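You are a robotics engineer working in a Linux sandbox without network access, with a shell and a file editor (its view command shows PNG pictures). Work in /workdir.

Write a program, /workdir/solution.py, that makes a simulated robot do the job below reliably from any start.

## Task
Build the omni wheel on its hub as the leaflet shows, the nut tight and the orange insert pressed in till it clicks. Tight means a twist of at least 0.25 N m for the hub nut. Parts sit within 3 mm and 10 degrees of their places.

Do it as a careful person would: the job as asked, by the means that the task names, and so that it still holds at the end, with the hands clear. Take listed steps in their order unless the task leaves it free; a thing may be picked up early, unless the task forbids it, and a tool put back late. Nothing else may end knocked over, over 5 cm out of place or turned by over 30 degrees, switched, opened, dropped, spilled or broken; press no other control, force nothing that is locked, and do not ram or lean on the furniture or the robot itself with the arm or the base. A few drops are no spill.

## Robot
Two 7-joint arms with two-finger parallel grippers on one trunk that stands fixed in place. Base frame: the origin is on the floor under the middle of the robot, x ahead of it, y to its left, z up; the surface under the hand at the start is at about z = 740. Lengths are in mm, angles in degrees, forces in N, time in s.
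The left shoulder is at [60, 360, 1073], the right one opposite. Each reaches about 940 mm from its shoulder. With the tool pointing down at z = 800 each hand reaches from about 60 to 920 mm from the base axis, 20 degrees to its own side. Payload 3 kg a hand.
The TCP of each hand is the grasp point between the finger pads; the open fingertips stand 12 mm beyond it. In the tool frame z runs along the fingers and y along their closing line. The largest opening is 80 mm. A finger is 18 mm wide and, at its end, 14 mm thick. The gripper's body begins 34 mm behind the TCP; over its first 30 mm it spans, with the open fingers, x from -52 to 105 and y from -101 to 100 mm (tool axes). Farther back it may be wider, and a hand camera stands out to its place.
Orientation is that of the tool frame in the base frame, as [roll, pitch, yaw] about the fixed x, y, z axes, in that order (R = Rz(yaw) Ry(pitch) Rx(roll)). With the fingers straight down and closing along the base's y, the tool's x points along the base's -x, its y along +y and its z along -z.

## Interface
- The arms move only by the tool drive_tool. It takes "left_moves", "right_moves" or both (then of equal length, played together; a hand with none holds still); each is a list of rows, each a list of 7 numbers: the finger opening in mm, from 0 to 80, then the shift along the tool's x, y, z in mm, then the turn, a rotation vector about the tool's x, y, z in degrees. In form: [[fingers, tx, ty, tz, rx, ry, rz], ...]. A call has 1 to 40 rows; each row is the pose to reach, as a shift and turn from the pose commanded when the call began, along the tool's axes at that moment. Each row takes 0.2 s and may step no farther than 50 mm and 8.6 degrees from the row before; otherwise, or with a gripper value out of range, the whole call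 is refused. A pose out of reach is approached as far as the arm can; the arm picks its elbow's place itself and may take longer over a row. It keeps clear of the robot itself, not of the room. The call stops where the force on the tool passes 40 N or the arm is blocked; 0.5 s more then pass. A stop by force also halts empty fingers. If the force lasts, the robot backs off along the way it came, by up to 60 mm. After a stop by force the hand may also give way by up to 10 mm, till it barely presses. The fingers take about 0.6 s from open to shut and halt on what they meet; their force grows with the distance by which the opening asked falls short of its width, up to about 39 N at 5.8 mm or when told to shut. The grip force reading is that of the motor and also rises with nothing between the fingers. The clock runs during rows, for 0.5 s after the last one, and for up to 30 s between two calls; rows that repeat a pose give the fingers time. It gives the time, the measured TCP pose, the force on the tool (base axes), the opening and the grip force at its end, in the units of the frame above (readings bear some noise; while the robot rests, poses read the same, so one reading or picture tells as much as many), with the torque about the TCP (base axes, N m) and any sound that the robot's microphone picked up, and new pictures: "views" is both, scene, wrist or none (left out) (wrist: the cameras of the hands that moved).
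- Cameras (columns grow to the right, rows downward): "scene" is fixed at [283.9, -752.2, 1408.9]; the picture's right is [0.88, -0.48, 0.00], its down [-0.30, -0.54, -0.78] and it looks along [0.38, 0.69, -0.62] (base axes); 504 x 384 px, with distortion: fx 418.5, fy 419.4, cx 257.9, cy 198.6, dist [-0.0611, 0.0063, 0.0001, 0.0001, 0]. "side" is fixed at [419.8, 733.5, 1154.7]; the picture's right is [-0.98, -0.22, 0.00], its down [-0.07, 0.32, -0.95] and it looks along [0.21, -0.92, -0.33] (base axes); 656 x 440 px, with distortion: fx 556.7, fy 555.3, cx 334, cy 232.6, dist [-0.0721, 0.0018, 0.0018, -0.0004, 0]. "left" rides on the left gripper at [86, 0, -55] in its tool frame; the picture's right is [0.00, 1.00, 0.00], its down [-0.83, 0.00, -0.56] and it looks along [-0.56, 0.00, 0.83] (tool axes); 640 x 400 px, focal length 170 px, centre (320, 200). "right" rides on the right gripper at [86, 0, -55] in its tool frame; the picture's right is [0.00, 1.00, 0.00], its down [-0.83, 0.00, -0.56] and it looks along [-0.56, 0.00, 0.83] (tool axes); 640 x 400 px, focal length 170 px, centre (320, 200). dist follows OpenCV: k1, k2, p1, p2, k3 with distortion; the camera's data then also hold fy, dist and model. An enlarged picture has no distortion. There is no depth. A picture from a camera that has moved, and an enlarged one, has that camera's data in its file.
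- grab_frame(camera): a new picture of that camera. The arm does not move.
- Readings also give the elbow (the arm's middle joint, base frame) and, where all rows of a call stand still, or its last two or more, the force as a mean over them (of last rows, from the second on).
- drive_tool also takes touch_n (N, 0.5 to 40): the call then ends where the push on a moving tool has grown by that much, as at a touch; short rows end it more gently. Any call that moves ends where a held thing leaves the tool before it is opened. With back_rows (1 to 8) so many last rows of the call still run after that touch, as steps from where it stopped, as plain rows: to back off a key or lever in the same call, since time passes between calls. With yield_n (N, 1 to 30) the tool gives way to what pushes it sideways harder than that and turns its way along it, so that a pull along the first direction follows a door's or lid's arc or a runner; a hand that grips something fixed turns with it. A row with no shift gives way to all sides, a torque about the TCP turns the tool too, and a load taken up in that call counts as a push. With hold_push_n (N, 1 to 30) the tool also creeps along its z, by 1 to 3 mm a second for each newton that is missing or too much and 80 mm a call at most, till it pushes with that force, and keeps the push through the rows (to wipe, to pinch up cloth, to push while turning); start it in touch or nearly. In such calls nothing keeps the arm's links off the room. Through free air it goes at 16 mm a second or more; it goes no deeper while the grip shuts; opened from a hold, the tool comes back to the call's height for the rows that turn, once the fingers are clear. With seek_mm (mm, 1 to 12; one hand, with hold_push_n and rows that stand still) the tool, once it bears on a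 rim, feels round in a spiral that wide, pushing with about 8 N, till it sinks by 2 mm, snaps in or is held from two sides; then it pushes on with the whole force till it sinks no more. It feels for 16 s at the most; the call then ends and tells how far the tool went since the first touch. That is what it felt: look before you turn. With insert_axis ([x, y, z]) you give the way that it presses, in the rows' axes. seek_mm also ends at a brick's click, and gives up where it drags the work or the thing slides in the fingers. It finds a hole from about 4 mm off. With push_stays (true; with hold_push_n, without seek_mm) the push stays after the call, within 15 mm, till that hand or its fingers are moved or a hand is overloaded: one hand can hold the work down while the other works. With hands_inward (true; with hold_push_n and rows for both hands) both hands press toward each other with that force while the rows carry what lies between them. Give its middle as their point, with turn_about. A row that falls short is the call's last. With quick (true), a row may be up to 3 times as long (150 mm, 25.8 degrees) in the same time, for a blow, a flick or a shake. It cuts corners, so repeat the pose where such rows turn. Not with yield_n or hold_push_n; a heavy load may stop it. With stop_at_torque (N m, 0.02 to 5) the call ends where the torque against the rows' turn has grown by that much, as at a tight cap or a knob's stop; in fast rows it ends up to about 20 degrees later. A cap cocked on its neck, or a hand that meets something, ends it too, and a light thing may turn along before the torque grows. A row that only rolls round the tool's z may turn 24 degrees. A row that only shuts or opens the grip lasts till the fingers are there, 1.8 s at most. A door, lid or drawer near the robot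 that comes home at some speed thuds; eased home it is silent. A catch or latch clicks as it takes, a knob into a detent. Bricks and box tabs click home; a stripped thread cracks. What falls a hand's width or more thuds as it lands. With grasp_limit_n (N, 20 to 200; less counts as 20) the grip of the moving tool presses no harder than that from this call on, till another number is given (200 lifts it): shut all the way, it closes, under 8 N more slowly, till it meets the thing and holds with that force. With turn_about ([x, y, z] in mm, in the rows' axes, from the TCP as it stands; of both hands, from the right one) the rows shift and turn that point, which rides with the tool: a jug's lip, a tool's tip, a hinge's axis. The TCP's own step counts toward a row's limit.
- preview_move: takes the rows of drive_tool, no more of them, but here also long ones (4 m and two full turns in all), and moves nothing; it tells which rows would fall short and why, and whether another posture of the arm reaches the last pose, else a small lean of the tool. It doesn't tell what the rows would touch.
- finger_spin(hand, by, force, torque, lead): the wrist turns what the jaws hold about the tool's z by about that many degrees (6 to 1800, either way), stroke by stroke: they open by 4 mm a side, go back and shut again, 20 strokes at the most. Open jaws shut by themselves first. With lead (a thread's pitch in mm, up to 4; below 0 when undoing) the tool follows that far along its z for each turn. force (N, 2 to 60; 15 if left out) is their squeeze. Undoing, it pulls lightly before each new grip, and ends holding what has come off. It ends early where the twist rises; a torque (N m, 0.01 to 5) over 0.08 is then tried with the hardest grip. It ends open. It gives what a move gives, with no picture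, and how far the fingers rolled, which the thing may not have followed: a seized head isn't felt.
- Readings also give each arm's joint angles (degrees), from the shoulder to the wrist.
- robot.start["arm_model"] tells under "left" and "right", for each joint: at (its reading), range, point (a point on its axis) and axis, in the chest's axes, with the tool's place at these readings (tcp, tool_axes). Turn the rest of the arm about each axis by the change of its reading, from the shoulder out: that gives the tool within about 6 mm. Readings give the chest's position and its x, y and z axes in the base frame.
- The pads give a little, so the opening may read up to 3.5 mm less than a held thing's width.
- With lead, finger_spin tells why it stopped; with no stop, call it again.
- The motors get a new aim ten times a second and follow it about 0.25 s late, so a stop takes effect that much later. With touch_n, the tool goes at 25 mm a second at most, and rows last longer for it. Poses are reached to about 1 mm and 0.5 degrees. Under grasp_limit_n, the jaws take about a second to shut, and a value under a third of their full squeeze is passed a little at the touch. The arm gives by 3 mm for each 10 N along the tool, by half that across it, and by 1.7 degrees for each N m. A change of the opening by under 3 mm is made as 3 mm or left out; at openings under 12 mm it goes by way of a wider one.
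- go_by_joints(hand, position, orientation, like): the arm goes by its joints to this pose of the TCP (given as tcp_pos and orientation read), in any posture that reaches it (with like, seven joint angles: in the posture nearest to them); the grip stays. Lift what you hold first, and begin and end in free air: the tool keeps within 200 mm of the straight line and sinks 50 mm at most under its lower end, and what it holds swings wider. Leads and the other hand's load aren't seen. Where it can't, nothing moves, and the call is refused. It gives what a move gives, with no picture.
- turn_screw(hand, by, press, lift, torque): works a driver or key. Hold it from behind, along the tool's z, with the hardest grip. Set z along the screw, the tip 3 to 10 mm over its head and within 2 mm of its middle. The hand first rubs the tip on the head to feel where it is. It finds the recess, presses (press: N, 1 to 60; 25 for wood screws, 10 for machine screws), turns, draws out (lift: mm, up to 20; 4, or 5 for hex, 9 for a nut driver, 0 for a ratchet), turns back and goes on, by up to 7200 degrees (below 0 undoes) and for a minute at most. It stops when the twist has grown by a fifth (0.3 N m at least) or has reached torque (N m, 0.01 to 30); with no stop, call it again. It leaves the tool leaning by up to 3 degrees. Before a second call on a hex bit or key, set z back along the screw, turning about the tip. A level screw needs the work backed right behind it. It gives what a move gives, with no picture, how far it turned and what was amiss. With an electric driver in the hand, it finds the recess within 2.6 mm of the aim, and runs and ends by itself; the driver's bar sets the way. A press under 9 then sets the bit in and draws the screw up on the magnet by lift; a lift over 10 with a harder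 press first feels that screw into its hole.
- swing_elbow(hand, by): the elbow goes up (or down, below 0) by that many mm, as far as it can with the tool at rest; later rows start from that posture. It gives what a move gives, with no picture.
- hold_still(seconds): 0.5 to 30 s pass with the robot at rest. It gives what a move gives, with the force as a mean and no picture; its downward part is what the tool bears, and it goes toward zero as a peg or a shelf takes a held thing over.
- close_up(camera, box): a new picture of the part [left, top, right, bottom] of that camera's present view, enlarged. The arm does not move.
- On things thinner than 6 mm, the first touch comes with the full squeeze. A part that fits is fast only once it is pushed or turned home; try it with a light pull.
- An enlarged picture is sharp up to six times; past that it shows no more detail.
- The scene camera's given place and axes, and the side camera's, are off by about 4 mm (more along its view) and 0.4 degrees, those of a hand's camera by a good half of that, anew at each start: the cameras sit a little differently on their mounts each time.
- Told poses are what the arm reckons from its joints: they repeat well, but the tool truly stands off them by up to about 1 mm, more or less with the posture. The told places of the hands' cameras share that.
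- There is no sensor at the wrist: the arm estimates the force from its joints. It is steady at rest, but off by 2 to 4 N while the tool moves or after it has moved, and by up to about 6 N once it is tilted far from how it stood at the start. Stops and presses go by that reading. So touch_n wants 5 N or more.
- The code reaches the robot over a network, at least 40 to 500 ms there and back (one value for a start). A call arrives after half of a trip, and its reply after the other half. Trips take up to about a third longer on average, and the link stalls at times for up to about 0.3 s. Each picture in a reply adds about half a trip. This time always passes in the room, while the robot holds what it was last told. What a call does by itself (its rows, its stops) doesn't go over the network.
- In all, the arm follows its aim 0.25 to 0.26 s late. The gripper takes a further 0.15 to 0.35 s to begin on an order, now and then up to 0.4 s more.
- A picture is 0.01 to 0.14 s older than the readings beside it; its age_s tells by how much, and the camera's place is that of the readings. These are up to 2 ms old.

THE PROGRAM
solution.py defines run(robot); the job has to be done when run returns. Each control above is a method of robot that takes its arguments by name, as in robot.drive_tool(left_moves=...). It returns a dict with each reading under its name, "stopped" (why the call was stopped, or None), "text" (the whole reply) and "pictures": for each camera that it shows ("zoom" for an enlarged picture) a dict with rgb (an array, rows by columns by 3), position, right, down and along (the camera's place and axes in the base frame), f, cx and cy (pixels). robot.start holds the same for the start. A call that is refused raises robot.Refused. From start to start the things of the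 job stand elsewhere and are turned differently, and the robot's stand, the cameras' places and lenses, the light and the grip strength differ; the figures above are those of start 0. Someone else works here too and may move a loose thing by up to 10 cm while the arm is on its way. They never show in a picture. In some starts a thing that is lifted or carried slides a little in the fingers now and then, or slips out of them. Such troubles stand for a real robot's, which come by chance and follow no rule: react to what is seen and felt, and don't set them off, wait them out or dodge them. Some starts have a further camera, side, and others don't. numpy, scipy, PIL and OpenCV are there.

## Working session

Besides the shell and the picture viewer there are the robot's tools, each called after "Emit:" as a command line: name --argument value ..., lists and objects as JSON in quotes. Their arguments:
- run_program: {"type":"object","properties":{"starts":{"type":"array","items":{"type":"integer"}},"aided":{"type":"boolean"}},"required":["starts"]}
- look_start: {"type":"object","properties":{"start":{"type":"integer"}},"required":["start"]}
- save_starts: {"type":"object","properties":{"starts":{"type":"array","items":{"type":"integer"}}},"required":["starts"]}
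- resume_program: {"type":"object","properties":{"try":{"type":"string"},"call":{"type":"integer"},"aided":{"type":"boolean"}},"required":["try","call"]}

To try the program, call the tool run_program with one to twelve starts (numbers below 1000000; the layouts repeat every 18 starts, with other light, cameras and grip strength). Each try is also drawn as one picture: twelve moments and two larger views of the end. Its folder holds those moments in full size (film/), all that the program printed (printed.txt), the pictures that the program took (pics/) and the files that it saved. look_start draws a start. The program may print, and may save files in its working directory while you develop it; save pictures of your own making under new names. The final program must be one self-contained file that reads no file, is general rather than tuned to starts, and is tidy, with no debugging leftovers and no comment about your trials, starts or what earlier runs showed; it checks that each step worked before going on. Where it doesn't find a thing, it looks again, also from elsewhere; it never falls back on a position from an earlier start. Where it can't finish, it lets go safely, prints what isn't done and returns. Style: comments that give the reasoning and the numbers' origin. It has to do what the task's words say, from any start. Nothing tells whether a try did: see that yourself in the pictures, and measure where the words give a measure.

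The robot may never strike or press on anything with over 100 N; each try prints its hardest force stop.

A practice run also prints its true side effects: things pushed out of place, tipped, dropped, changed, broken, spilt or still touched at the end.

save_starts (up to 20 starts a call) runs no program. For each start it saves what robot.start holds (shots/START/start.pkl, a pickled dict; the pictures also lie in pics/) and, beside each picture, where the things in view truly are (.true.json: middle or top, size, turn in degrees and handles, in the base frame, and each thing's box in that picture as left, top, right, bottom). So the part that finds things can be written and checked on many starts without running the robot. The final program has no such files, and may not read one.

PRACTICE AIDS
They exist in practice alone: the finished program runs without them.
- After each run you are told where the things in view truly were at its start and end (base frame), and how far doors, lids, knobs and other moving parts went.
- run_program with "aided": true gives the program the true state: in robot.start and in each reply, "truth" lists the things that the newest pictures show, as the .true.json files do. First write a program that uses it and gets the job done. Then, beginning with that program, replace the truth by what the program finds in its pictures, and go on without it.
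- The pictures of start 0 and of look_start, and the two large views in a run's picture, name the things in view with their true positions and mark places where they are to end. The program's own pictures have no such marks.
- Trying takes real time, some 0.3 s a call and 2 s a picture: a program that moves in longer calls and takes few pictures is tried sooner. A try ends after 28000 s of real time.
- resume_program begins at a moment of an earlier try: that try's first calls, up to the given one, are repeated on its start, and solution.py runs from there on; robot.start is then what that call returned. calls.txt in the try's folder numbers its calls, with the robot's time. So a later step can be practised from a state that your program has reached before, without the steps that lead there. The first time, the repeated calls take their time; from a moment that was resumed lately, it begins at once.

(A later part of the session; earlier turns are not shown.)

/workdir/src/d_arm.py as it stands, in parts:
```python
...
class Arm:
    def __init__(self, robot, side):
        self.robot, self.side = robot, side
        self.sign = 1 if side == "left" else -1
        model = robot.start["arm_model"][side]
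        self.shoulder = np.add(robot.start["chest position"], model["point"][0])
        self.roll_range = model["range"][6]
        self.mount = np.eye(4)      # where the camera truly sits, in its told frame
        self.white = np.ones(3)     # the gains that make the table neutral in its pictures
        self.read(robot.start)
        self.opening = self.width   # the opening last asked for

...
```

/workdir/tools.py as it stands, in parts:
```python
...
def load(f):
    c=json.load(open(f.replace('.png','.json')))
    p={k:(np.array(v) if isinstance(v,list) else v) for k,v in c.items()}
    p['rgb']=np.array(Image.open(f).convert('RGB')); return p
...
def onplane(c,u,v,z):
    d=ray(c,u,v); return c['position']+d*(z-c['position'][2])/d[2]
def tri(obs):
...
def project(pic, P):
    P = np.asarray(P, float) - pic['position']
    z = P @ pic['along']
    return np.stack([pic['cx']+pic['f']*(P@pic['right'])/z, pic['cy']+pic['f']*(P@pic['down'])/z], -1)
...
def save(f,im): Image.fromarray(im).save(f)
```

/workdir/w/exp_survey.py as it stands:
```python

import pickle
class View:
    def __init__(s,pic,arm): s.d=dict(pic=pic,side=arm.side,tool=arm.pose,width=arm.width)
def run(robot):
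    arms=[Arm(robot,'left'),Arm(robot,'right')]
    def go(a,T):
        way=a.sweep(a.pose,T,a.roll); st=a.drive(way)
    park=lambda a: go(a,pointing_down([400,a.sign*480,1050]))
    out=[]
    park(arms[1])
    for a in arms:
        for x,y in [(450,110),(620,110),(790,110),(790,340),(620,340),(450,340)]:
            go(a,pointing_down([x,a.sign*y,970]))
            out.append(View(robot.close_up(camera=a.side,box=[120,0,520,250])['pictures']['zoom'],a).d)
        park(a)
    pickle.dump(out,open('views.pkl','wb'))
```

Emit:
run_program --starts '[9,10,11,12,13,14,15,16,17]'

```text
start 9: the program ran to its end; ended at 30 s after 27 calls; force stops 0; side effects: none; picture: runs/014_start9/film.png
truly, at the start (base frame, mm): white middle plate middle [778.0, 190.0, 755.0], turned -14.0 degrees; blue top plate middle [788.0, -276.0, 749.0], turned -180.0 degrees; red roller middle [460.0, 50.0, 750.0], turned -125.0 degrees; red roller middle [531.0, 247.0, 750.0], turned -158.0 degrees; red roller middle [457.0, 141.0, 750.0], turned -162.0 degrees; red roller middle [517.0, -39.0, 750.0], turned -61.0 degrees; red roller middle [564.0, 340.0, 750.0], turned -43.0 degrees; red roller middle [715.0, 299.0, 750.0], turned 87.0 degrees; red roller middle [661.0, -261.0, 750.0], turned 137.0 degrees; red roller middle [624.0, -325.0, 750.0], turned -85.0 degrees; red roller middle [514.0, -145.0, 750.0], turned -158.0 degrees; red roller middle [534.0, 123.0, 750.0], turned -113.0 degrees; red roller middle [478.0, -231.0, 750.0], turned 141.0 degrees; red roller middle [585.0, -32.0, 750.0], turned -29.0 degrees; hub nut middle [554.0, 50.0, 745.0], turned 151.0 degrees; orange hub insert middle [827.0, -27.0, 749.0], turned 99.0 degrees
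truly, at the end (base frame, mm): white middle plate middle [778.0, 190.0, 755.0], turned -14.0 degrees; blue top plate middle [788.0, -276.0, 749.0], turned -180.0 degrees; red roller middle [460.0, 50.0, 750.0], turned -125.0 degrees; red roller middle [531.0, 247.0, 750.0], turned -158.0 degrees; red roller middle [457.0, 141.0, 750.0], turned -162.0 degrees; red roller middle [517.0, -39.0, 750.0], turned -61.0 degrees; red roller middle [564.0, 340.0, 750.0], turned -43.0 degrees; red roller middle [715.0, 299.0, 750.0], turned 87.0 degrees; red roller middle [661.0, -261.0, 750.0], turned 137.0 degrees; red roller middle [624.0, -325.0, 750.0], turned -85.0 degrees; red roller middle [514.0, -145.0, 750.0], turned -158.0 degrees; red roller middle [534.0, 123.0, 750.0], turned -113.0 degrees; red roller middle [478.0, -231.0, 750.0], turned 141.0 degrees; red roller middle [585.0, -32.0, 750.0], turned -29.0 degrees; hub nut middle [554.0, 50.0, 745.0], turned 151.0 degrees; orange hub insert middle [827.0, -27.0, 749.0], turned 99.0 degrees

start 10: the program crashed; ended at 1 s after 1 calls; force stops 0; side effects: none; picture: runs/014_start10/film.png
truly, at the start (base frame, mm): white middle plate middle [828.0, 172.0, 755.0], turned -11.0 degrees; blue top plate middle [823.0, -154.0, 749.0], turned -108.0 degrees; red roller middle [535.0, 254.0, 750.0], turned -32.0 degrees; red roller middle [680.0, 334.0, 750.0], turned -83.0 degrees; red roller middle [838.0, 42.0, 750.0], turned 141.0 degrees; red roller middle [574.0, 152.0, 750.0], turned -108.0 degrees; red roller middle [535.0, -165.0, 750.0], turned 110.0 degrees; red roller middle [670.0, 215.0, 758.0], turned 112.0 degrees; red roller middle [522.0, -236.0, 750.0], turned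 -46.0 degrees; red roller middle [509.0, -61.0, 750.0], turned -4.0 degrees; red roller middle [713.0, -105.0, 758.0], turned 162.0 degrees; red roller middle [854.0, -19.0, 750.0], turned 73.0 degrees; red roller middle [737.0, -298.0, 750.0], turned 112.0 degrees; red roller middle [677.0, -289.0, 750.0], turned -142.0 degrees; hub nut middle [519.0, 15.0, 745.0], turned -147.0 degrees; orange hub insert middle [614.0, 84.0, 749.0], turned 81.0 degrees
truly, at the end (base frame, mm): white middle plate middle [828.0, 172.0, 755.0], turned -11.0 degrees; blue top plate middle [823.0, -154.0, 749.0], turned -108.0 degrees; red roller middle [535.0, 254.0, 750.0], turned -32.0 degrees; red roller middle [680.0, 334.0, 750.0], turned -83.0 degrees; red roller middle [838.0, 42.0, 750.0], turned 141.0 degrees; red roller middle [574.0, 152.0, 750.0], turned -108.0 degrees; red roller middle [535.0, -165.0, 750.0], turned 110.0 degrees; red roller middle [670.0, 215.0, 758.0], turned 112.0 degrees; red roller middle [522.0, -236.0, 750.0], turned -46.0 degrees; red roller middle [509.0, -61.0, 750.0], turned -4.0 degrees; red roller middle [713.0, -105.0, 758.0], turned 162.0 degrees; red roller middle [854.0, -19.0, 750.0], turned 73.0 degrees; red roller middle [737.0, -298.0, 750.0], turned 112.0 degrees; red roller middle [677.0, -289.0, 750.0], turned -142.0 degrees; hub nut middle [519.0, 15.0, 745.0], turned -147.0 degrees; orange hub insert middle [614.0, 84.0, 749.0], turned 81.0 degrees
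Traceback (most recent call last):
  File "solution.py", line 231, in run
    park(arms[1])
    ~~~~^^^^^^^^^
  File "solution.py", line 229, in <lambda>
    park=lambda a: go(a,pointing_down([400,a.sign*480,1050]))
                   ~~^^^^^^^^^^^^^^^^^^^^^^^^^^^^^^^^^^^^^^^^
  File "solution.py", line 228, in go
    way=a.sweep(a.pose,T,a.roll); st=a.drive(way)
                                     ~~~~~~~^^^^^
  File "solution.py", line 186, in drive
    stopped = self.read(self.robot.drive_tool(**moves, **options))["stopped"]
                        ~~~~~~~~~~~~~~~~~~~~~^^^^^^^^^^^^^^^^^^^^
Refused: 80.1 is not a number from 0 to 80

start 11: the program ran to its end; ended at 33 s after 27 calls; force stops 0; side effects: none; picture: runs/014_start11/film.png
truly, at the start (base frame, mm): white middle plate middle [753.0, 151.0, 755.0], turned -87.0 degrees; blue top plate middle [756.0, -227.0, 749.0], turned 4.0 degrees; red roller middle [761.0, 254.0, 750.0], turned -63.0 degrees; red roller middle [813.0, 29.0, 750.0], turned 133.0 degrees; red roller middle [793.0, -37.0, 750.0], turned 66.0 degrees; red roller middle [505.0, 145.0, 750.0], turned -64.0 degrees; red roller middle [553.0, -47.0, 750.0], turned -17.0 degrees; red roller middle [654.0, 313.0, 750.0], turned -107.0 degrees; red roller middle [419.0, -98.0, 750.0], turned -12.0 degrees; red roller middle [504.0, -248.0, 750.0], turned -33.0 degrees; red roller middle [461.0, -48.0, 750.0], turned 7.0 degrees; red roller middle [606.0, -189.0, 758.0], turned -62.0 degrees; red roller middle [514.0, -133.0, 750.0], turned 131.0 degrees; red roller middle [731.0, -334.0, 750.0], turned 54.0 degrees; hub nut middle [523.0, 57.0, 745.0], turned -33.0 degrees; orange hub insert middle [712.0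, -93.0, 749.0], turned -90.0 degrees
truly, at the end (base frame, mm): white middle plate middle [753.0, 151.0, 755.0], turned -87.0 degrees; blue top plate middle [756.0, -227.0, 749.0], turned 4.0 degrees; red roller middle [761.0, 254.0, 750.0], turned -63.0 degrees; red roller middle [813.0, 29.0, 750.0], turned 133.0 degrees; red roller middle [793.0, -37.0, 750.0], turned 66.0 degrees; red roller middle [505.0, 145.0, 750.0], turned -64.0 degrees; red roller middle [553.0, -47.0, 750.0], turned -17.0 degrees; red roller middle [654.0, 313.0, 750.0], turned -107.0 degrees; red roller middle [419.0, -98.0, 750.0], turned -12.0 degrees; red roller middle [504.0, -248.0, 750.0], turned -33.0 degrees; red roller middle [461.0, -48.0, 750.0], turned 7.0 degrees; red roller middle [606.0, -189.0, 758.0], turned -62.0 degrees; red roller middle [514.0, -133.0, 750.0], turned 131.0 degrees; red roller middle [731.0, -334.0, 750.0], turned 54.0 degrees; hub nut middle [523.0, 57.0, 745.0], turned -33.0 degrees; orange hub insert middle [712.0, -93.0, 749.0], turned -90.0 degrees

start 12: the program ran to its end; ended at 34 s after 27 calls; force stops 0; side effects: none; picture: runs/014_start12/film.png
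truly, at the start (base frame, mm): white middle plate middle [766.0, 252.0, 755.0], turned 30.0 degrees; blue top plate middle [780.0, -102.0, 749.0], turned -95.0 degrees; red roller middle [472.0, 105.0, 750.0], turned -27.0 degrees; red roller middle [470.0, 51.0, 750.0], turned 98.0 degrees; red roller middle [533.0, 53.0, 750.0], turned 2.0 degrees; red roller middle [526.0, 313.0, 750.0], turned -96.0 degrees; red roller middle [494.0, 172.0, 750.0], turned 116.0 degrees; red roller middle [625.0, 334.0, 750.0], turned -157.0 degrees; red roller middle [410.0, 161.0, 750.0], turned 21.0 degrees; red roller middle [581.0, 55.0, 750.0], turned -17.0 degrees; red roller middle [769.0, -219.0, 750.0], turned 77.0 degrees; red roller middle [530.0, -103.0, 750.0], turned 168.0 degrees; red roller middle [573.0, -260.0, 750.0], turned 51.0 degrees; red roller middle [493.0, -13.0, 750.0], turned -4.0 degrees; hub nut middle [823.0, 18.0, 745.0], turned -4.0 degrees; orange hub insert middle [647.0, -230.0, 749.0], turned 55.0 degrees
truly, at the end (base frame, mm): white middle plate middle [766.0, 252.0, 755.0], turned 30.0 degrees; blue top plate middle [780.0, -102.0, 749.0], turned -95.0 degrees; red roller middle [472.0, 105.0, 750.0], turned -27.0 degrees; red roller middle [470.0, 51.0, 750.0], turned 98.0 degrees; red roller middle [533.0, 53.0, 750.0], turned 2.0 degrees; red roller middle [526.0, 313.0, 750.0], turned -96.0 degrees; red roller middle [494.0, 172.0, 750.0], turned 116.0 degrees; red roller middle [625.0, 334.0, 750.0], turned -157.0 degrees; red roller middle [410.0, 161.0, 750.0], turned 21.0 degrees; red roller middle [581.0, 55.0, 750.0], turned -17.0 degrees; red roller middle [769.0, -219.0, 750.0], turned 77.0 degrees; red roller middle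 [530.0, -103.0, 750.0], turned 168.0 degrees; red roller middle [573.0, -260.0, 750.0], turned 51.0 degrees; red roller middle [493.0, -13.0, 750.0], turned -4.0 degrees; hub nut middle [823.0, 18.0, 745.0], turned -4.0 degrees; orange hub insert middle [647.0, -230.0, 749.0], turned 55.0 degrees

start 13: the program ran to its end; ended at 32 s after 27 calls; force stops 0; side effects: none; picture: runs/014_start13/film.png
truly, at the start (base frame, mm): white middle plate middle [784.0, 277.0, 755.0], turned -12.0 degrees; blue top plate middle [764.0, -161.0, 749.0], turned 87.0 degrees; red roller middle [634.0, 391.0, 750.0], turned 127.0 degrees; red roller middle [659.0, 186.0, 758.0], turned 96.0 degrees; red roller middle [478.0, 176.0, 750.0], turned -109.0 degrees; red roller middle [819.0, 66.0, 750.0], turned 8.0 degrees; red roller middle [522.0, 25.0, 750.0], turned 4.0 degrees; red roller middle [406.0, 235.0, 750.0], turned 110.0 degrees; red roller middle [445.0, -89.0, 750.0], turned 158.0 degrees; red roller middle [605.0, -232.0, 750.0], turned -135.0 degrees; red roller middle [588.0, -190.0, 750.0], turned 40.0 degrees; red roller middle [716.0, 169.0, 750.0], turned -64.0 degrees; red roller middle [544.0, -36.0, 750.0], turned -170.0 degrees; red roller middle [444.0, 58.0, 750.0], turned -11.0 degrees; hub nut middle [817.0, 153.0, 745.0], turned 180.0 degrees; orange hub insert middle [449.0, -32.0, 749.0], turned 96.0 degrees
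truly, at the end (base frame, mm): white middle plate middle [784.0, 277.0, 755.0], turned -12.0 degrees; blue top plate middle [764.0, -161.0, 749.0], turned 87.0 degrees; red roller middle [634.0, 391.0, 750.0], turned 127.0 degrees; red roller middle [659.0, 186.0, 758.0], turned 96.0 degrees; red roller middle [478.0, 176.0, 750.0], turned -109.0 degrees; red roller middle [819.0, 66.0, 750.0], turned 8.0 degrees; red roller middle [522.0, 25.0, 750.0], turned 4.0 degrees; red roller middle [406.0, 235.0, 750.0], turned 110.0 degrees; red roller middle [445.0, -89.0, 750.0], turned 158.0 degrees; red roller middle [605.0, -232.0, 750.0], turned -135.0 degrees; red roller middle [588.0, -190.0, 750.0], turned 40.0 degrees; red roller middle [716.0, 169.0, 750.0], turned -64.0 degrees; red roller middle [544.0, -36.0, 750.0], turned -170.0 degrees; red roller middle [444.0, 58.0, 750.0], turned -11.0 degrees; hub nut middle [817.0, 153.0, 745.0], turned 180.0 degrees; orange hub insert middle [449.0, -32.0, 749.0], turned 96.0 degrees

start 14: the program crashed; ended at 0 s after 1 calls; force stops 0; side effects: none; picture: runs/014_start14/film.png
truly, at the start (base frame, mm): white middle plate middle [777.0, 349.0, 755.0], turned 74.0 degrees; blue top plate middle [775.0, -116.0, 749.0], turned -112.0 degrees; red roller middle [710.0, 213.0, 750.0], turned -92.0 degrees; red roller middle [567.0, 397.0, 750.0], turned 128.0 degrees; red roller middle [588.0, 153.0, 750.0], turned -82.0 degrees; red roller middle [554.0, 62.0, 750.0], turned 105.0 degrees; red roller middle [516.0, 293.0, 750.0], turned -55.0 degrees; red roller middle [834.0, 232.0, 750.0], turned -78.0 degrees; red roller middle [696.0, -236.0, 750.0], turned 134.0 degrees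; red roller middle [418.0, -68.0, 750.0], turned -57.0 degrees; red roller middle [485.0, -42.0, 750.0], turned -124.0 degrees; red roller middle [523.0, 199.0, 750.0], turned -65.0 degrees; red roller middle [452.0, 78.0, 750.0], turned 82.0 degrees; red roller middle [558.0, -45.0, 750.0], turned 165.0 degrees; hub nut middle [797.0, 54.0, 745.0], turned 20.0 degrees; orange hub insert middle [800.0, 135.0, 749.0], turned -147.0 degrees
truly, at the end (base frame, mm): white middle plate middle [777.0, 349.0, 755.0], turned 74.0 degrees; blue top plate middle [775.0, -116.0, 749.0], turned -112.0 degrees; red roller middle [710.0, 213.0, 750.0], turned -92.0 degrees; red roller middle [567.0, 397.0, 750.0], turned 128.0 degrees; red roller middle [588.0, 153.0, 750.0], turned -82.0 degrees; red roller middle [554.0, 62.0, 750.0], turned 105.0 degrees; red roller middle [516.0, 293.0, 750.0], turned -55.0 degrees; red roller middle [834.0, 232.0, 750.0], turned -78.0 degrees; red roller middle [696.0, -236.0, 750.0], turned 134.0 degrees; red roller middle [418.0, -68.0, 750.0], turned -57.0 degrees; red roller middle [485.0, -42.0, 750.0], turned -124.0 degrees; red roller middle [523.0, 199.0, 750.0], turned -65.0 degrees; red roller middle [452.0, 78.0, 750.0], turned 82.0 degrees; red roller middle [558.0, -45.0, 750.0], turned 165.0 degrees; hub nut middle [797.0, 54.0, 745.0], turned 20.0 degrees; orange hub insert middle [800.0, 135.0, 749.0], turned -147.0 degrees
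Traceback (most recent call last):
  File "solution.py", line 231, in run
    park(arms[1])
    ~~~~^^^^^^^^^
  File "solution.py", line 229, in <lambda>
    park=lambda a: go(a,pointing_down([400,a.sign*480,1050]))
                   ~~^^^^^^^^^^^^^^^^^^^^^^^^^^^^^^^^^^^^^^^^
  File "solution.py", line 228, in go
    way=a.sweep(a.pose,T,a.roll); st=a.drive(way)
                                     ~~~~~~~^^^^^
  File "solution.py", line 186, in drive
    stopped = self.read(self.robot.drive_tool(**moves, **options))["stopped"]
                        ~~~~~~~~~~~~~~~~~~~~~^^^^^^^^^^^^^^^^^^^^
Refused: 80.2 is not a number from 0 to 80

start 15: the program ran to its end; ended at 33 s after 27 calls; force stops 0; side effects: none; picture: runs/014_start15/film.png
truly, at the start (base frame, mm): white middle plate middle [764.0, 379.0, 755.0], turned 147.0 degrees; blue top plate middle [799.0, -116.0, 749.0], turned 179.0 degrees; red roller middle [494.0, 244.0, 750.0], turned -92.0 degrees; red roller middle [501.0, 203.0, 750.0], turned -99.0 degrees; red roller middle [754.0, 212.0, 750.0], turned -44.0 degrees; red roller middle [824.0, 189.0, 750.0], turned 180.0 degrees; red roller middle [793.0, 99.0, 750.0], turned -79.0 degrees; red roller middle [720.0, 220.0, 750.0], turned 146.0 degrees; red roller middle [675.0, -229.0, 750.0], turned -93.0 degrees; red roller middle [615.0, -205.0, 750.0], turned 20.0 degrees; red roller middle [529.0, 138.0, 750.0], turned -98.0 degrees; red roller middle [496.0, -37.0, 750.0], turned 98.0 degrees; red roller middle [738.0, 14.0, 750.0], turned -5.0 degrees; red roller middle [444.0, 188.0, 750.0], turned -11.0 degrees; hub nut middle [608.0, 148.0, 745.0], turned -143.0 degrees; orange hub insert middle [522.0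, 51.0, 749.0], turned -28.0 degrees
truly, at the end (base frame, mm): white middle plate middle [764.0, 379.0, 755.0], turned 147.0 degrees; blue top plate middle [799.0, -116.0, 749.0], turned 179.0 degrees; red roller middle [494.0, 244.0, 750.0], turned -92.0 degrees; red roller middle [501.0, 203.0, 750.0], turned -99.0 degrees; red roller middle [754.0, 212.0, 750.0], turned -44.0 degrees; red roller middle [824.0, 189.0, 750.0], turned 180.0 degrees; red roller middle [793.0, 99.0, 750.0], turned -79.0 degrees; red roller middle [720.0, 220.0, 750.0], turned 146.0 degrees; red roller middle [675.0, -229.0, 750.0], turned -93.0 degrees; red roller middle [615.0, -205.0, 750.0], turned 20.0 degrees; red roller middle [529.0, 138.0, 750.0], turned -98.0 degrees; red roller middle [496.0, -37.0, 750.0], turned 98.0 degrees; red roller middle [738.0, 14.0, 750.0], turned -5.0 degrees; red roller middle [444.0, 188.0, 750.0], turned -11.0 degrees; hub nut middle [608.0, 148.0, 745.0], turned -143.0 degrees; orange hub insert middle [522.0, 51.0, 749.0], turned -28.0 degrees

start 16: the program ran to its end; ended at 31 s after 27 calls; force stops 0; side effects: none; picture: runs/014_start16/film.png
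truly, at the start (base frame, mm): white middle plate middle [751.0, 290.0, 755.0], turned -84.0 degrees; blue top plate middle [750.0, -33.0, 749.0], turned -97.0 degrees; red roller middle [532.0, 449.0, 750.0], turned 20.0 degrees; red roller middle [627.0, 254.0, 758.0], turned 89.0 degrees; red roller middle [528.0, 240.0, 750.0], turned 135.0 degrees; red roller middle [532.0, 384.0, 750.0], turned 13.0 degrees; red roller middle [455.0, 269.0, 750.0], turned -159.0 degrees; red roller middle [417.0, 104.0, 750.0], turned 2.0 degrees; red roller middle [527.0, 57.0, 750.0], turned -65.0 degrees; red roller middle [624.0, -214.0, 750.0], turned -66.0 degrees; red roller middle [574.0, -134.0, 758.0], turned -2.0 degrees; red roller middle [596.0, 45.0, 750.0], turned 89.0 degrees; red roller middle [516.0, -27.0, 750.0], turned 158.0 degrees; red roller middle [811.0, 61.0, 750.0], turned -86.0 degrees; hub nut middle [526.0, 159.0, 745.0], turned -19.0 degrees; orange hub insert middle [526.0, -134.0, 749.0], turned -49.0 degrees
truly, at the end (base frame, mm): white middle plate middle [751.0, 290.0, 755.0], turned -84.0 degrees; blue top plate middle [750.0, -33.0, 749.0], turned -97.0 degrees; red roller middle [532.0, 449.0, 750.0], turned 20.0 degrees; red roller middle [627.0, 254.0, 758.0], turned 89.0 degrees; red roller middle [528.0, 240.0, 750.0], turned 135.0 degrees; red roller middle [532.0, 384.0, 750.0], turned 13.0 degrees; red roller middle [455.0, 269.0, 750.0], turned -159.0 degrees; red roller middle [417.0, 104.0, 750.0], turned 2.0 degrees; red roller middle [527.0, 57.0, 750.0], turned -65.0 degrees; red roller middle [624.0, -214.0, 750.0], turned -66.0 degrees; red roller middle [574.0, -134.0, 758.0], turned -2.0 degrees; red roller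 middle [596.0, 45.0, 750.0], turned 89.0 degrees; red roller middle [516.0, -27.0, 750.0], turned 158.0 degrees; red roller middle [811.0, 61.0, 750.0], turned -86.0 degrees; hub nut middle [526.0, 159.0, 745.0], turned -19.0 degrees; orange hub insert middle [526.0, -134.0, 749.0], turned -49.0 degrees

start 17: the program ran to its end; ended at 31 s after 27 calls; force stops 0; side effects: none; picture: runs/014_start17/film.png
truly, at the start (base frame, mm): white middle plate middle [768.0, 252.0, 755.0], turned -76.0 degrees; blue top plate middle [754.0, -74.0, 749.0], turned 0.0 degrees; red roller middle [622.0, 330.0, 750.0], turned 45.0 degrees; red roller middle [785.0, 128.0, 750.0], turned -36.0 degrees; red roller middle [528.0, 70.0, 750.0], turned 42.0 degrees; red roller middle [586.0, 194.0, 758.0], turned 65.0 degrees; red roller middle [442.0, 91.0, 750.0], turned 30.0 degrees; red roller middle [523.0, -13.0, 750.0], turned 16.0 degrees; red roller middle [430.0, 186.0, 750.0], turned 85.0 degrees; red roller middle [519.0, -71.0, 750.0], turned -85.0 degrees; red roller middle [525.0, -201.0, 750.0], turned -36.0 degrees; red roller middle [617.0, -287.0, 750.0], turned -172.0 degrees; red roller middle [744.0, -254.0, 750.0], turned 27.0 degrees; red roller middle [424.0, -37.0, 750.0], turned 77.0 degrees; hub nut middle [465.0, 262.0, 745.0], turned 10.0 degrees; orange hub insert middle [814.0, 54.0, 749.0], turned -7.0 degrees
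truly, at the end (base frame, mm): white middle plate middle [768.0, 252.0, 755.0], turned -76.0 degrees; blue top plate middle [754.0, -74.0, 749.0], turned 0.0 degrees; red roller middle [622.0, 330.0, 750.0], turned 45.0 degrees; red roller middle [785.0, 128.0, 750.0], turned -36.0 degrees; red roller middle [528.0, 70.0, 750.0], turned 42.0 degrees; red roller middle [586.0, 194.0, 758.0], turned 65.0 degrees; red roller middle [442.0, 91.0, 750.0], turned 30.0 degrees; red roller middle [523.0, -13.0, 750.0], turned 16.0 degrees; red roller middle [430.0, 186.0, 750.0], turned 85.0 degrees; red roller middle [519.0, -71.0, 750.0], turned -85.0 degrees; red roller middle [525.0, -201.0, 750.0], turned -36.0 degrees; red roller middle [617.0, -287.0, 750.0], turned -172.0 degrees; red roller middle [744.0, -254.0, 750.0], turned 27.0 degrees; red roller middle [424.0, -37.0, 750.0], turned 77.0 degrees; hub nut middle [465.0, 262.0, 745.0], turned 10.0 degrees; orange hub insert middle [814.0, 54.0, 749.0], turned -7.0 degrees
```

```bash
cd /workdir && sed -i 's/self.opening = self.width   # the opening last asked for/self.opening = min(self.width, 80.0)    # the opening last asked for/' src/d_arm.py && cat src/a_head.py src/d_arm.py w/exp_survey.py > solution.py
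```

```text
(no output)
```

Emit:
run_program --starts '[10,14]'

```text
start 10: the program ran to its end; ended at 48 s after 27 calls; force stops 0; side effects: none; picture: runs/015_start10/film.png
truly, at the start (base frame, mm): white middle plate middle [828.0, 172.0, 755.0], turned -11.0 degrees; blue top plate middle [823.0, -154.0, 749.0], turned -108.0 degrees; red roller middle [535.0, 254.0, 750.0], turned -32.0 degrees; red roller middle [680.0, 334.0, 750.0], turned -83.0 degrees; red roller middle [838.0, 42.0, 750.0], turned 141.0 degrees; red roller middle [574.0, 152.0, 750.0], turned -108.0 degrees; red roller middle [535.0, -165.0, 750.0], turned 110.0 degrees; red roller middle [670.0, 215.0, 758.0], turned 112.0 degrees; red roller middle [522.0, -236.0, 750.0], turned -46.0 degrees; red roller middle [509.0, -61.0, 750.0], turned -4.0 degrees; red roller middle [713.0, -105.0, 758.0], turned 162.0 degrees; red roller middle [854.0, -19.0, 750.0], turned 73.0 degrees; red roller middle [737.0, -298.0, 750.0], turned 112.0 degrees; red roller middle [677.0, -289.0, 750.0], turned -142.0 degrees; hub nut middle [519.0, 15.0, 745.0], turned -147.0 degrees; orange hub insert middle [614.0, 84.0, 749.0], turned 81.0 degrees
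truly, at the end (base frame, mm): white middle plate middle [828.0, 172.0, 755.0], turned -11.0 degrees; blue top plate middle [823.0, -154.0, 749.0], turned -108.0 degrees; red roller middle [535.0, 254.0, 750.0], turned -32.0 degrees; red roller middle [680.0, 334.0, 750.0], turned -83.0 degrees; red roller middle [838.0, 42.0, 750.0], turned 141.0 degrees; red roller middle [574.0, 152.0, 750.0], turned -108.0 degrees; red roller middle [535.0, -165.0, 750.0], turned 110.0 degrees; red roller middle [670.0, 215.0, 758.0], turned 112.0 degrees; red roller middle [522.0, -236.0, 750.0], turned -46.0 degrees; red roller middle [509.0, -61.0, 750.0], turned -4.0 degrees; red roller middle [713.0, -105.0, 758.0], turned 162.0 degrees; red roller middle [854.0, -19.0, 750.0], turned 73.0 degrees; red roller middle [737.0, -298.0, 750.0], turned 112.0 degrees; red roller middle [677.0, -289.0, 750.0], turned -142.0 degrees; hub nut middle [519.0, 15.0, 745.0], turned -147.0 degrees; orange hub insert middle [614.0, 84.0, 749.0], turned 81.0 degrees

start 14: the program ran to its end; ended at 34 s after 27 calls; force stops 0; side effects: none; picture: runs/015_start14/film.png
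truly, at the start (base frame, mm): white middle plate middle [777.0, 349.0, 755.0], turned 74.0 degrees; blue top plate middle [775.0, -116.0, 749.0], turned -112.0 degrees; red roller middle [710.0, 213.0, 750.0], turned -92.0 degrees; red roller middle [567.0, 397.0, 750.0], turned 128.0 degrees; red roller middle [588.0, 153.0, 750.0], turned -82.0 degrees; red roller middle [554.0, 62.0, 750.0], turned 105.0 degrees; red roller middle [516.0, 293.0, 750.0], turned -55.0 degrees; red roller middle [834.0, 232.0, 750.0], turned -78.0 degrees; red roller middle [696.0, -236.0, 750.0], turned 134.0 degrees; red roller middle [418.0, -68.0, 750.0], turned -57.0 degrees; red roller middle [485.0, -42.0, 750.0], turned -124.0 degrees; red roller middle [523.0, 199.0, 750.0], turned -65.0 degrees; red roller middle [452.0, 78.0, 750.0], turned 82.0 degrees; red roller middle [558.0, -45.0, 750.0], turned 165.0 degrees; hub nut middle [797.0, 54.0, 745.0], turned 20.0 degrees; orange hub insert middle [800.0, 135.0, 749.0], turned -147.0 degrees
truly, at the end (base frame, mm): white middle plate middle [777.0, 349.0, 755.0], turned 74.0 degrees; blue top plate middle [775.0, -116.0, 749.0], turned -112.0 degrees; red roller middle [710.0, 213.0, 750.0], turned -92.0 degrees; red roller middle [567.0, 397.0, 750.0], turned 128.0 degrees; red roller middle [588.0, 153.0, 750.0], turned -82.0 degrees; red roller middle [554.0, 62.0, 750.0], turned 105.0 degrees; red roller middle [516.0, 293.0, 750.0], turned -55.0 degrees; red roller middle [834.0, 232.0, 750.0], turned -78.0 degrees; red roller middle [696.0, -236.0, 750.0], turned 134.0 degrees; red roller middle [418.0, -68.0, 750.0], turned -57.0 degrees; red roller middle [485.0, -42.0, 750.0], turned -124.0 degrees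; red roller middle [523.0, 199.0, 750.0], turned -65.0 degrees; red roller middle [452.0, 78.0, 750.0], turned 82.0 degrees; red roller middle [558.0, -45.0, 750.0], turned 165.0 degrees; hub nut middle [797.0, 54.0, 745.0], turned 20.0 degrees; orange hub insert middle [800.0, 135.0, 749.0], turned -147.0 degrees
```

```bash
cd /workdir && mkdir -p data && for i in $(seq 0 17); do cp $(ls runs/01[345]_start$i/views.pkl | tail -1) data/survey$i.pkl; done; cat > w/mos.py <<'E'
import sys,pickle; sys.path.insert(0,'/workdir')
from tools import *
def mosaic(i,res=2.):
    V=pickle.load(open(f'/workdir/data/survey{i}.pkl','rb'))
    xs=np.arange(1050,300,-res); ys=np.arange(650,-650,-res)
    Xg,Yg=np.meshgrid(xs,ys,indexing='ij'); P=np.stack([Xg,Yg,0*Xg+745],-1)
    best=np.full(Xg.shape,1e9); out=np.zeros(Xg.shape+(3,),np.uint8)
    for v in V:
        c={k:(np.array(x) if k in('position','right','down','along') else x) for k,x in v['pic'].items()}
        uv=project(c,P).astype(np.float32)-.5; ok=(uv[...,0]>0)&(uv[...,0]<639)&(uv[...,1]>0)&(uv[...,1]<399)&((P-c['position'])@c['along']>0)
        d=np.where(ok,np.linalg.norm(P-c['position'],axis=-1),1e10)
        im=cv2.remap(c['rgb'],uv[...,0],uv[...,1],cv2.INTER_LINEAR); m=d<best; out[m]=im[m]; best[m]=d[m]
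    cv2.putText(out,str(i),(5,25),0,1,(255,255,0),2)
    return out
if __name__=='__main__':
    ims=[mosaic(int(i)) for i in sys.argv[1:]]
    save('/workdir/w/m.png',np.vstack([np.hstack(ims[i:i+3]) for i in range(0,len(ims),3)]))
E
python w/mos.py 0 1 4 8 10 12 13 15 16
```

```text
(no output)
```

View /workdir/w/m.png

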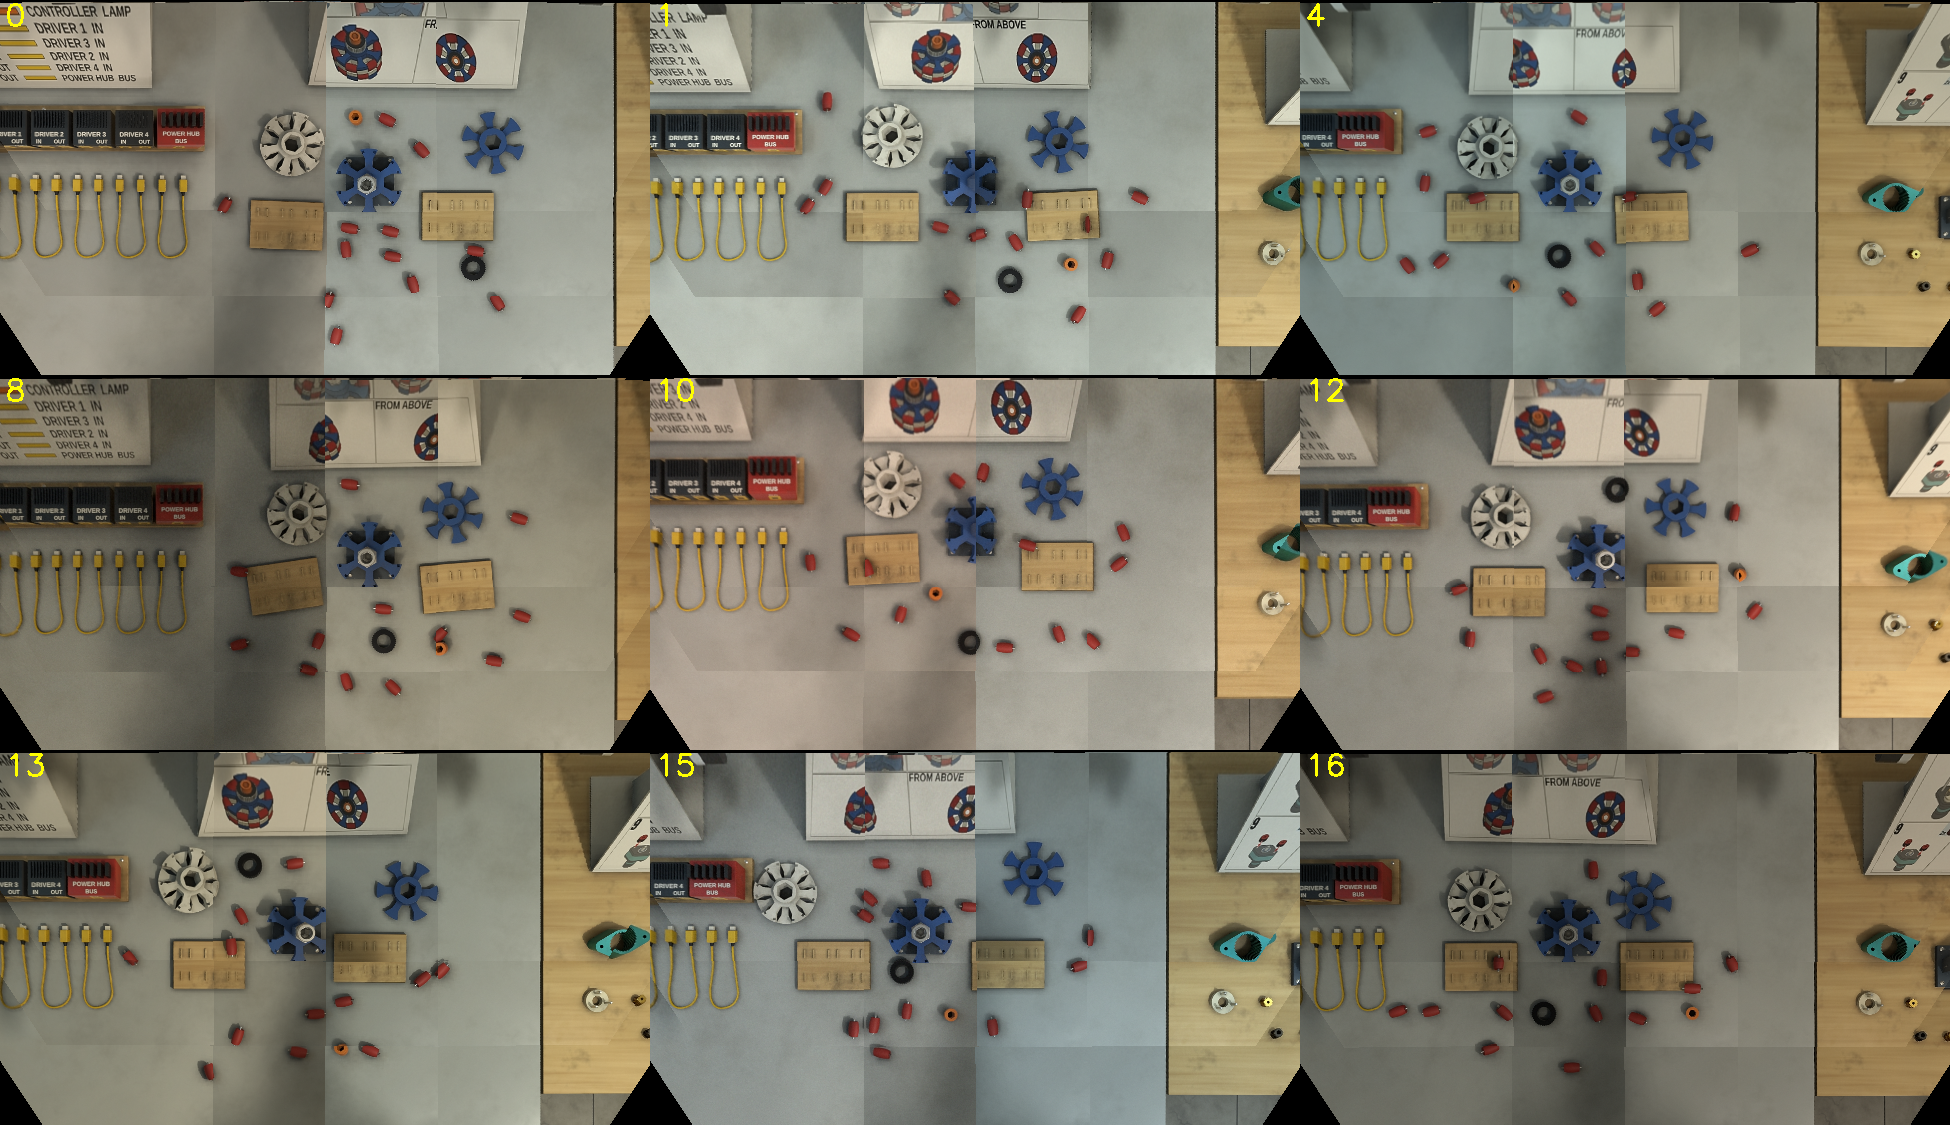

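```bash
cd /workdir && cat > w/truth.py <<'E'
import re,glob,pickle,json,numpy as np
def truth(i):
    out={}
    for f in glob.glob(f'/workdir/shots/{i%18}/**/*.true.json',recursive=True):
        d=json.load(open(f)); d=d if isinstance(d,list) else d.get('things',d)
        for t in d: out[(t['name'],tuple(t['centre']))]=t
    return list(out.values())
E
python - <<'E'
import sys,pickle; sys.path[:0]=['/workdir','/workdir/w']
from tools import *; from truth import truth
np.set_printoptions(precision=2,suppress=True,linewidth=170)
S={}
for i in range(18):
    V=pickle.load(open(f'data/survey{i}.pkl','rb')); T=truth(i)
    if len(T)!=16: print(i,len(T))
    for side in('left','right'):
        vs=[v for v in V if v['side']==side]
        px=np.concatenate([v['pic']['rgb'][::8,::8].reshape(-1,3) for v in vs]).astype(float)+1
        l=np.log(px/px[:,1:2]); m=np.median(l,0)
        for _ in range(3): m=np.median(l[np.abs(l-m).max(1)<.08],0)
        w=np.exp(-m)
        for v in vs:
            c={k:(np.array(x) if k in('position','right','down','along') else x) for k,x in v['pic'].items()}
            im=c['rgb']*w; med=np.median(im[...,1]); im=im/med
            S.setdefault('med',[]).append([med,w[0],w[2]])
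            for t in T:
                P=np.array(t['centre'],float); n=t['name']
                d=P-c['position']
                if np.hypot(*d[:2])>170: continue
                off={'red roller':[[0,0,0]],'hub nut':[[18,0,5],[-18,0,5]],'orange hub insert':[[10,0,10],[-10,0,10]],'blue top plate':[[21,0,9],[-21,0,9]],'white middle plate':[[0,18,16]]}[n]
                for o in off:
                    u=project(c,P+o)
                    if 0<u[0]<639 and 0<u[1]<399: S.setdefault(n,[]).append(im[int(u[1]),int(u[0])])
            if i==0:
              for n,P in(('wood',[610,-220,748]),('wood',[600,60,748]),('yellow',[682,286,748]),('box',[765,260,780])):
                u=project(c,P)
                if 0<u[0]<639 and 0<u[1]<399: S.setdefault(n,[]).append(im[int(u[1]),int(u[0])])
for n,a in S.items():
    a=np.array(a)
    if n=='med': print(n,np.percentile(a,[0,50,100],axis=0).T.ravel()); continue
    k=.05;f=np.c_[np.log((a[:,0]+k)/(a[:,1]+k)),np.log((a[:,1]+k)/(a[:,2]+k)),a.max(1)]
    print(n,len(a),*np.percentile(f,[1,5,50,95,99],axis=0).T)
E
```

```text
med [ 79.   126.   181.     0.92   1.     1.1    1.     1.07   1.2 ]
red roller 370 [0.72 0.78 0.91 1.   1.04] [-0.    0.01  0.05  0.11  0.15] [0.69 0.77 0.96 1.12 1.17]
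wood 12 [0.16 0.16 0.19 0.21 0.21] [0.31 0.31 0.35 0.36 0.36] [0.82 0.85 1.08 1.16 1.2 ]
yellow 7 [0.18 0.18 0.19 0.2  0.2 ] [0.99 1.02 1.18 1.29 1.3 ] [0.65 0.79 1.39 1.46 1.47]
box 5 [0.89 0.89 0.92 0.99 1.  ] [0.1  0.1  0.13 0.22 0.22] [0.58 0.62 0.87 0.96 0.97]
white middle plate 24 [-0.01  0.    0.02  0.04  0.07] [-0.    0.    0.02  0.04  0.21] [0.38 0.86 1.42 1.52 1.53]
orange hub insert 68 [0.   0.12 0.52 0.6  0.74] [-0.    0.05  0.56  0.74  0.89] [0.55 0.83 1.27 1.45 1.49]
blue top plate 50 [-0.42 -0.41 -0.35 -0.28 -0.26] [-0.52 -0.5  -0.48 -0.44 -0.42] [0.81 0.84 0.9  0.95 0.96]
hub nut 62 [-0.18 -0.1  -0.01  0.05  0.09] [-0.14 -0.11 -0.03  0.07  0.13] [0.11 0.13 0.18 0.28 0.41]
```

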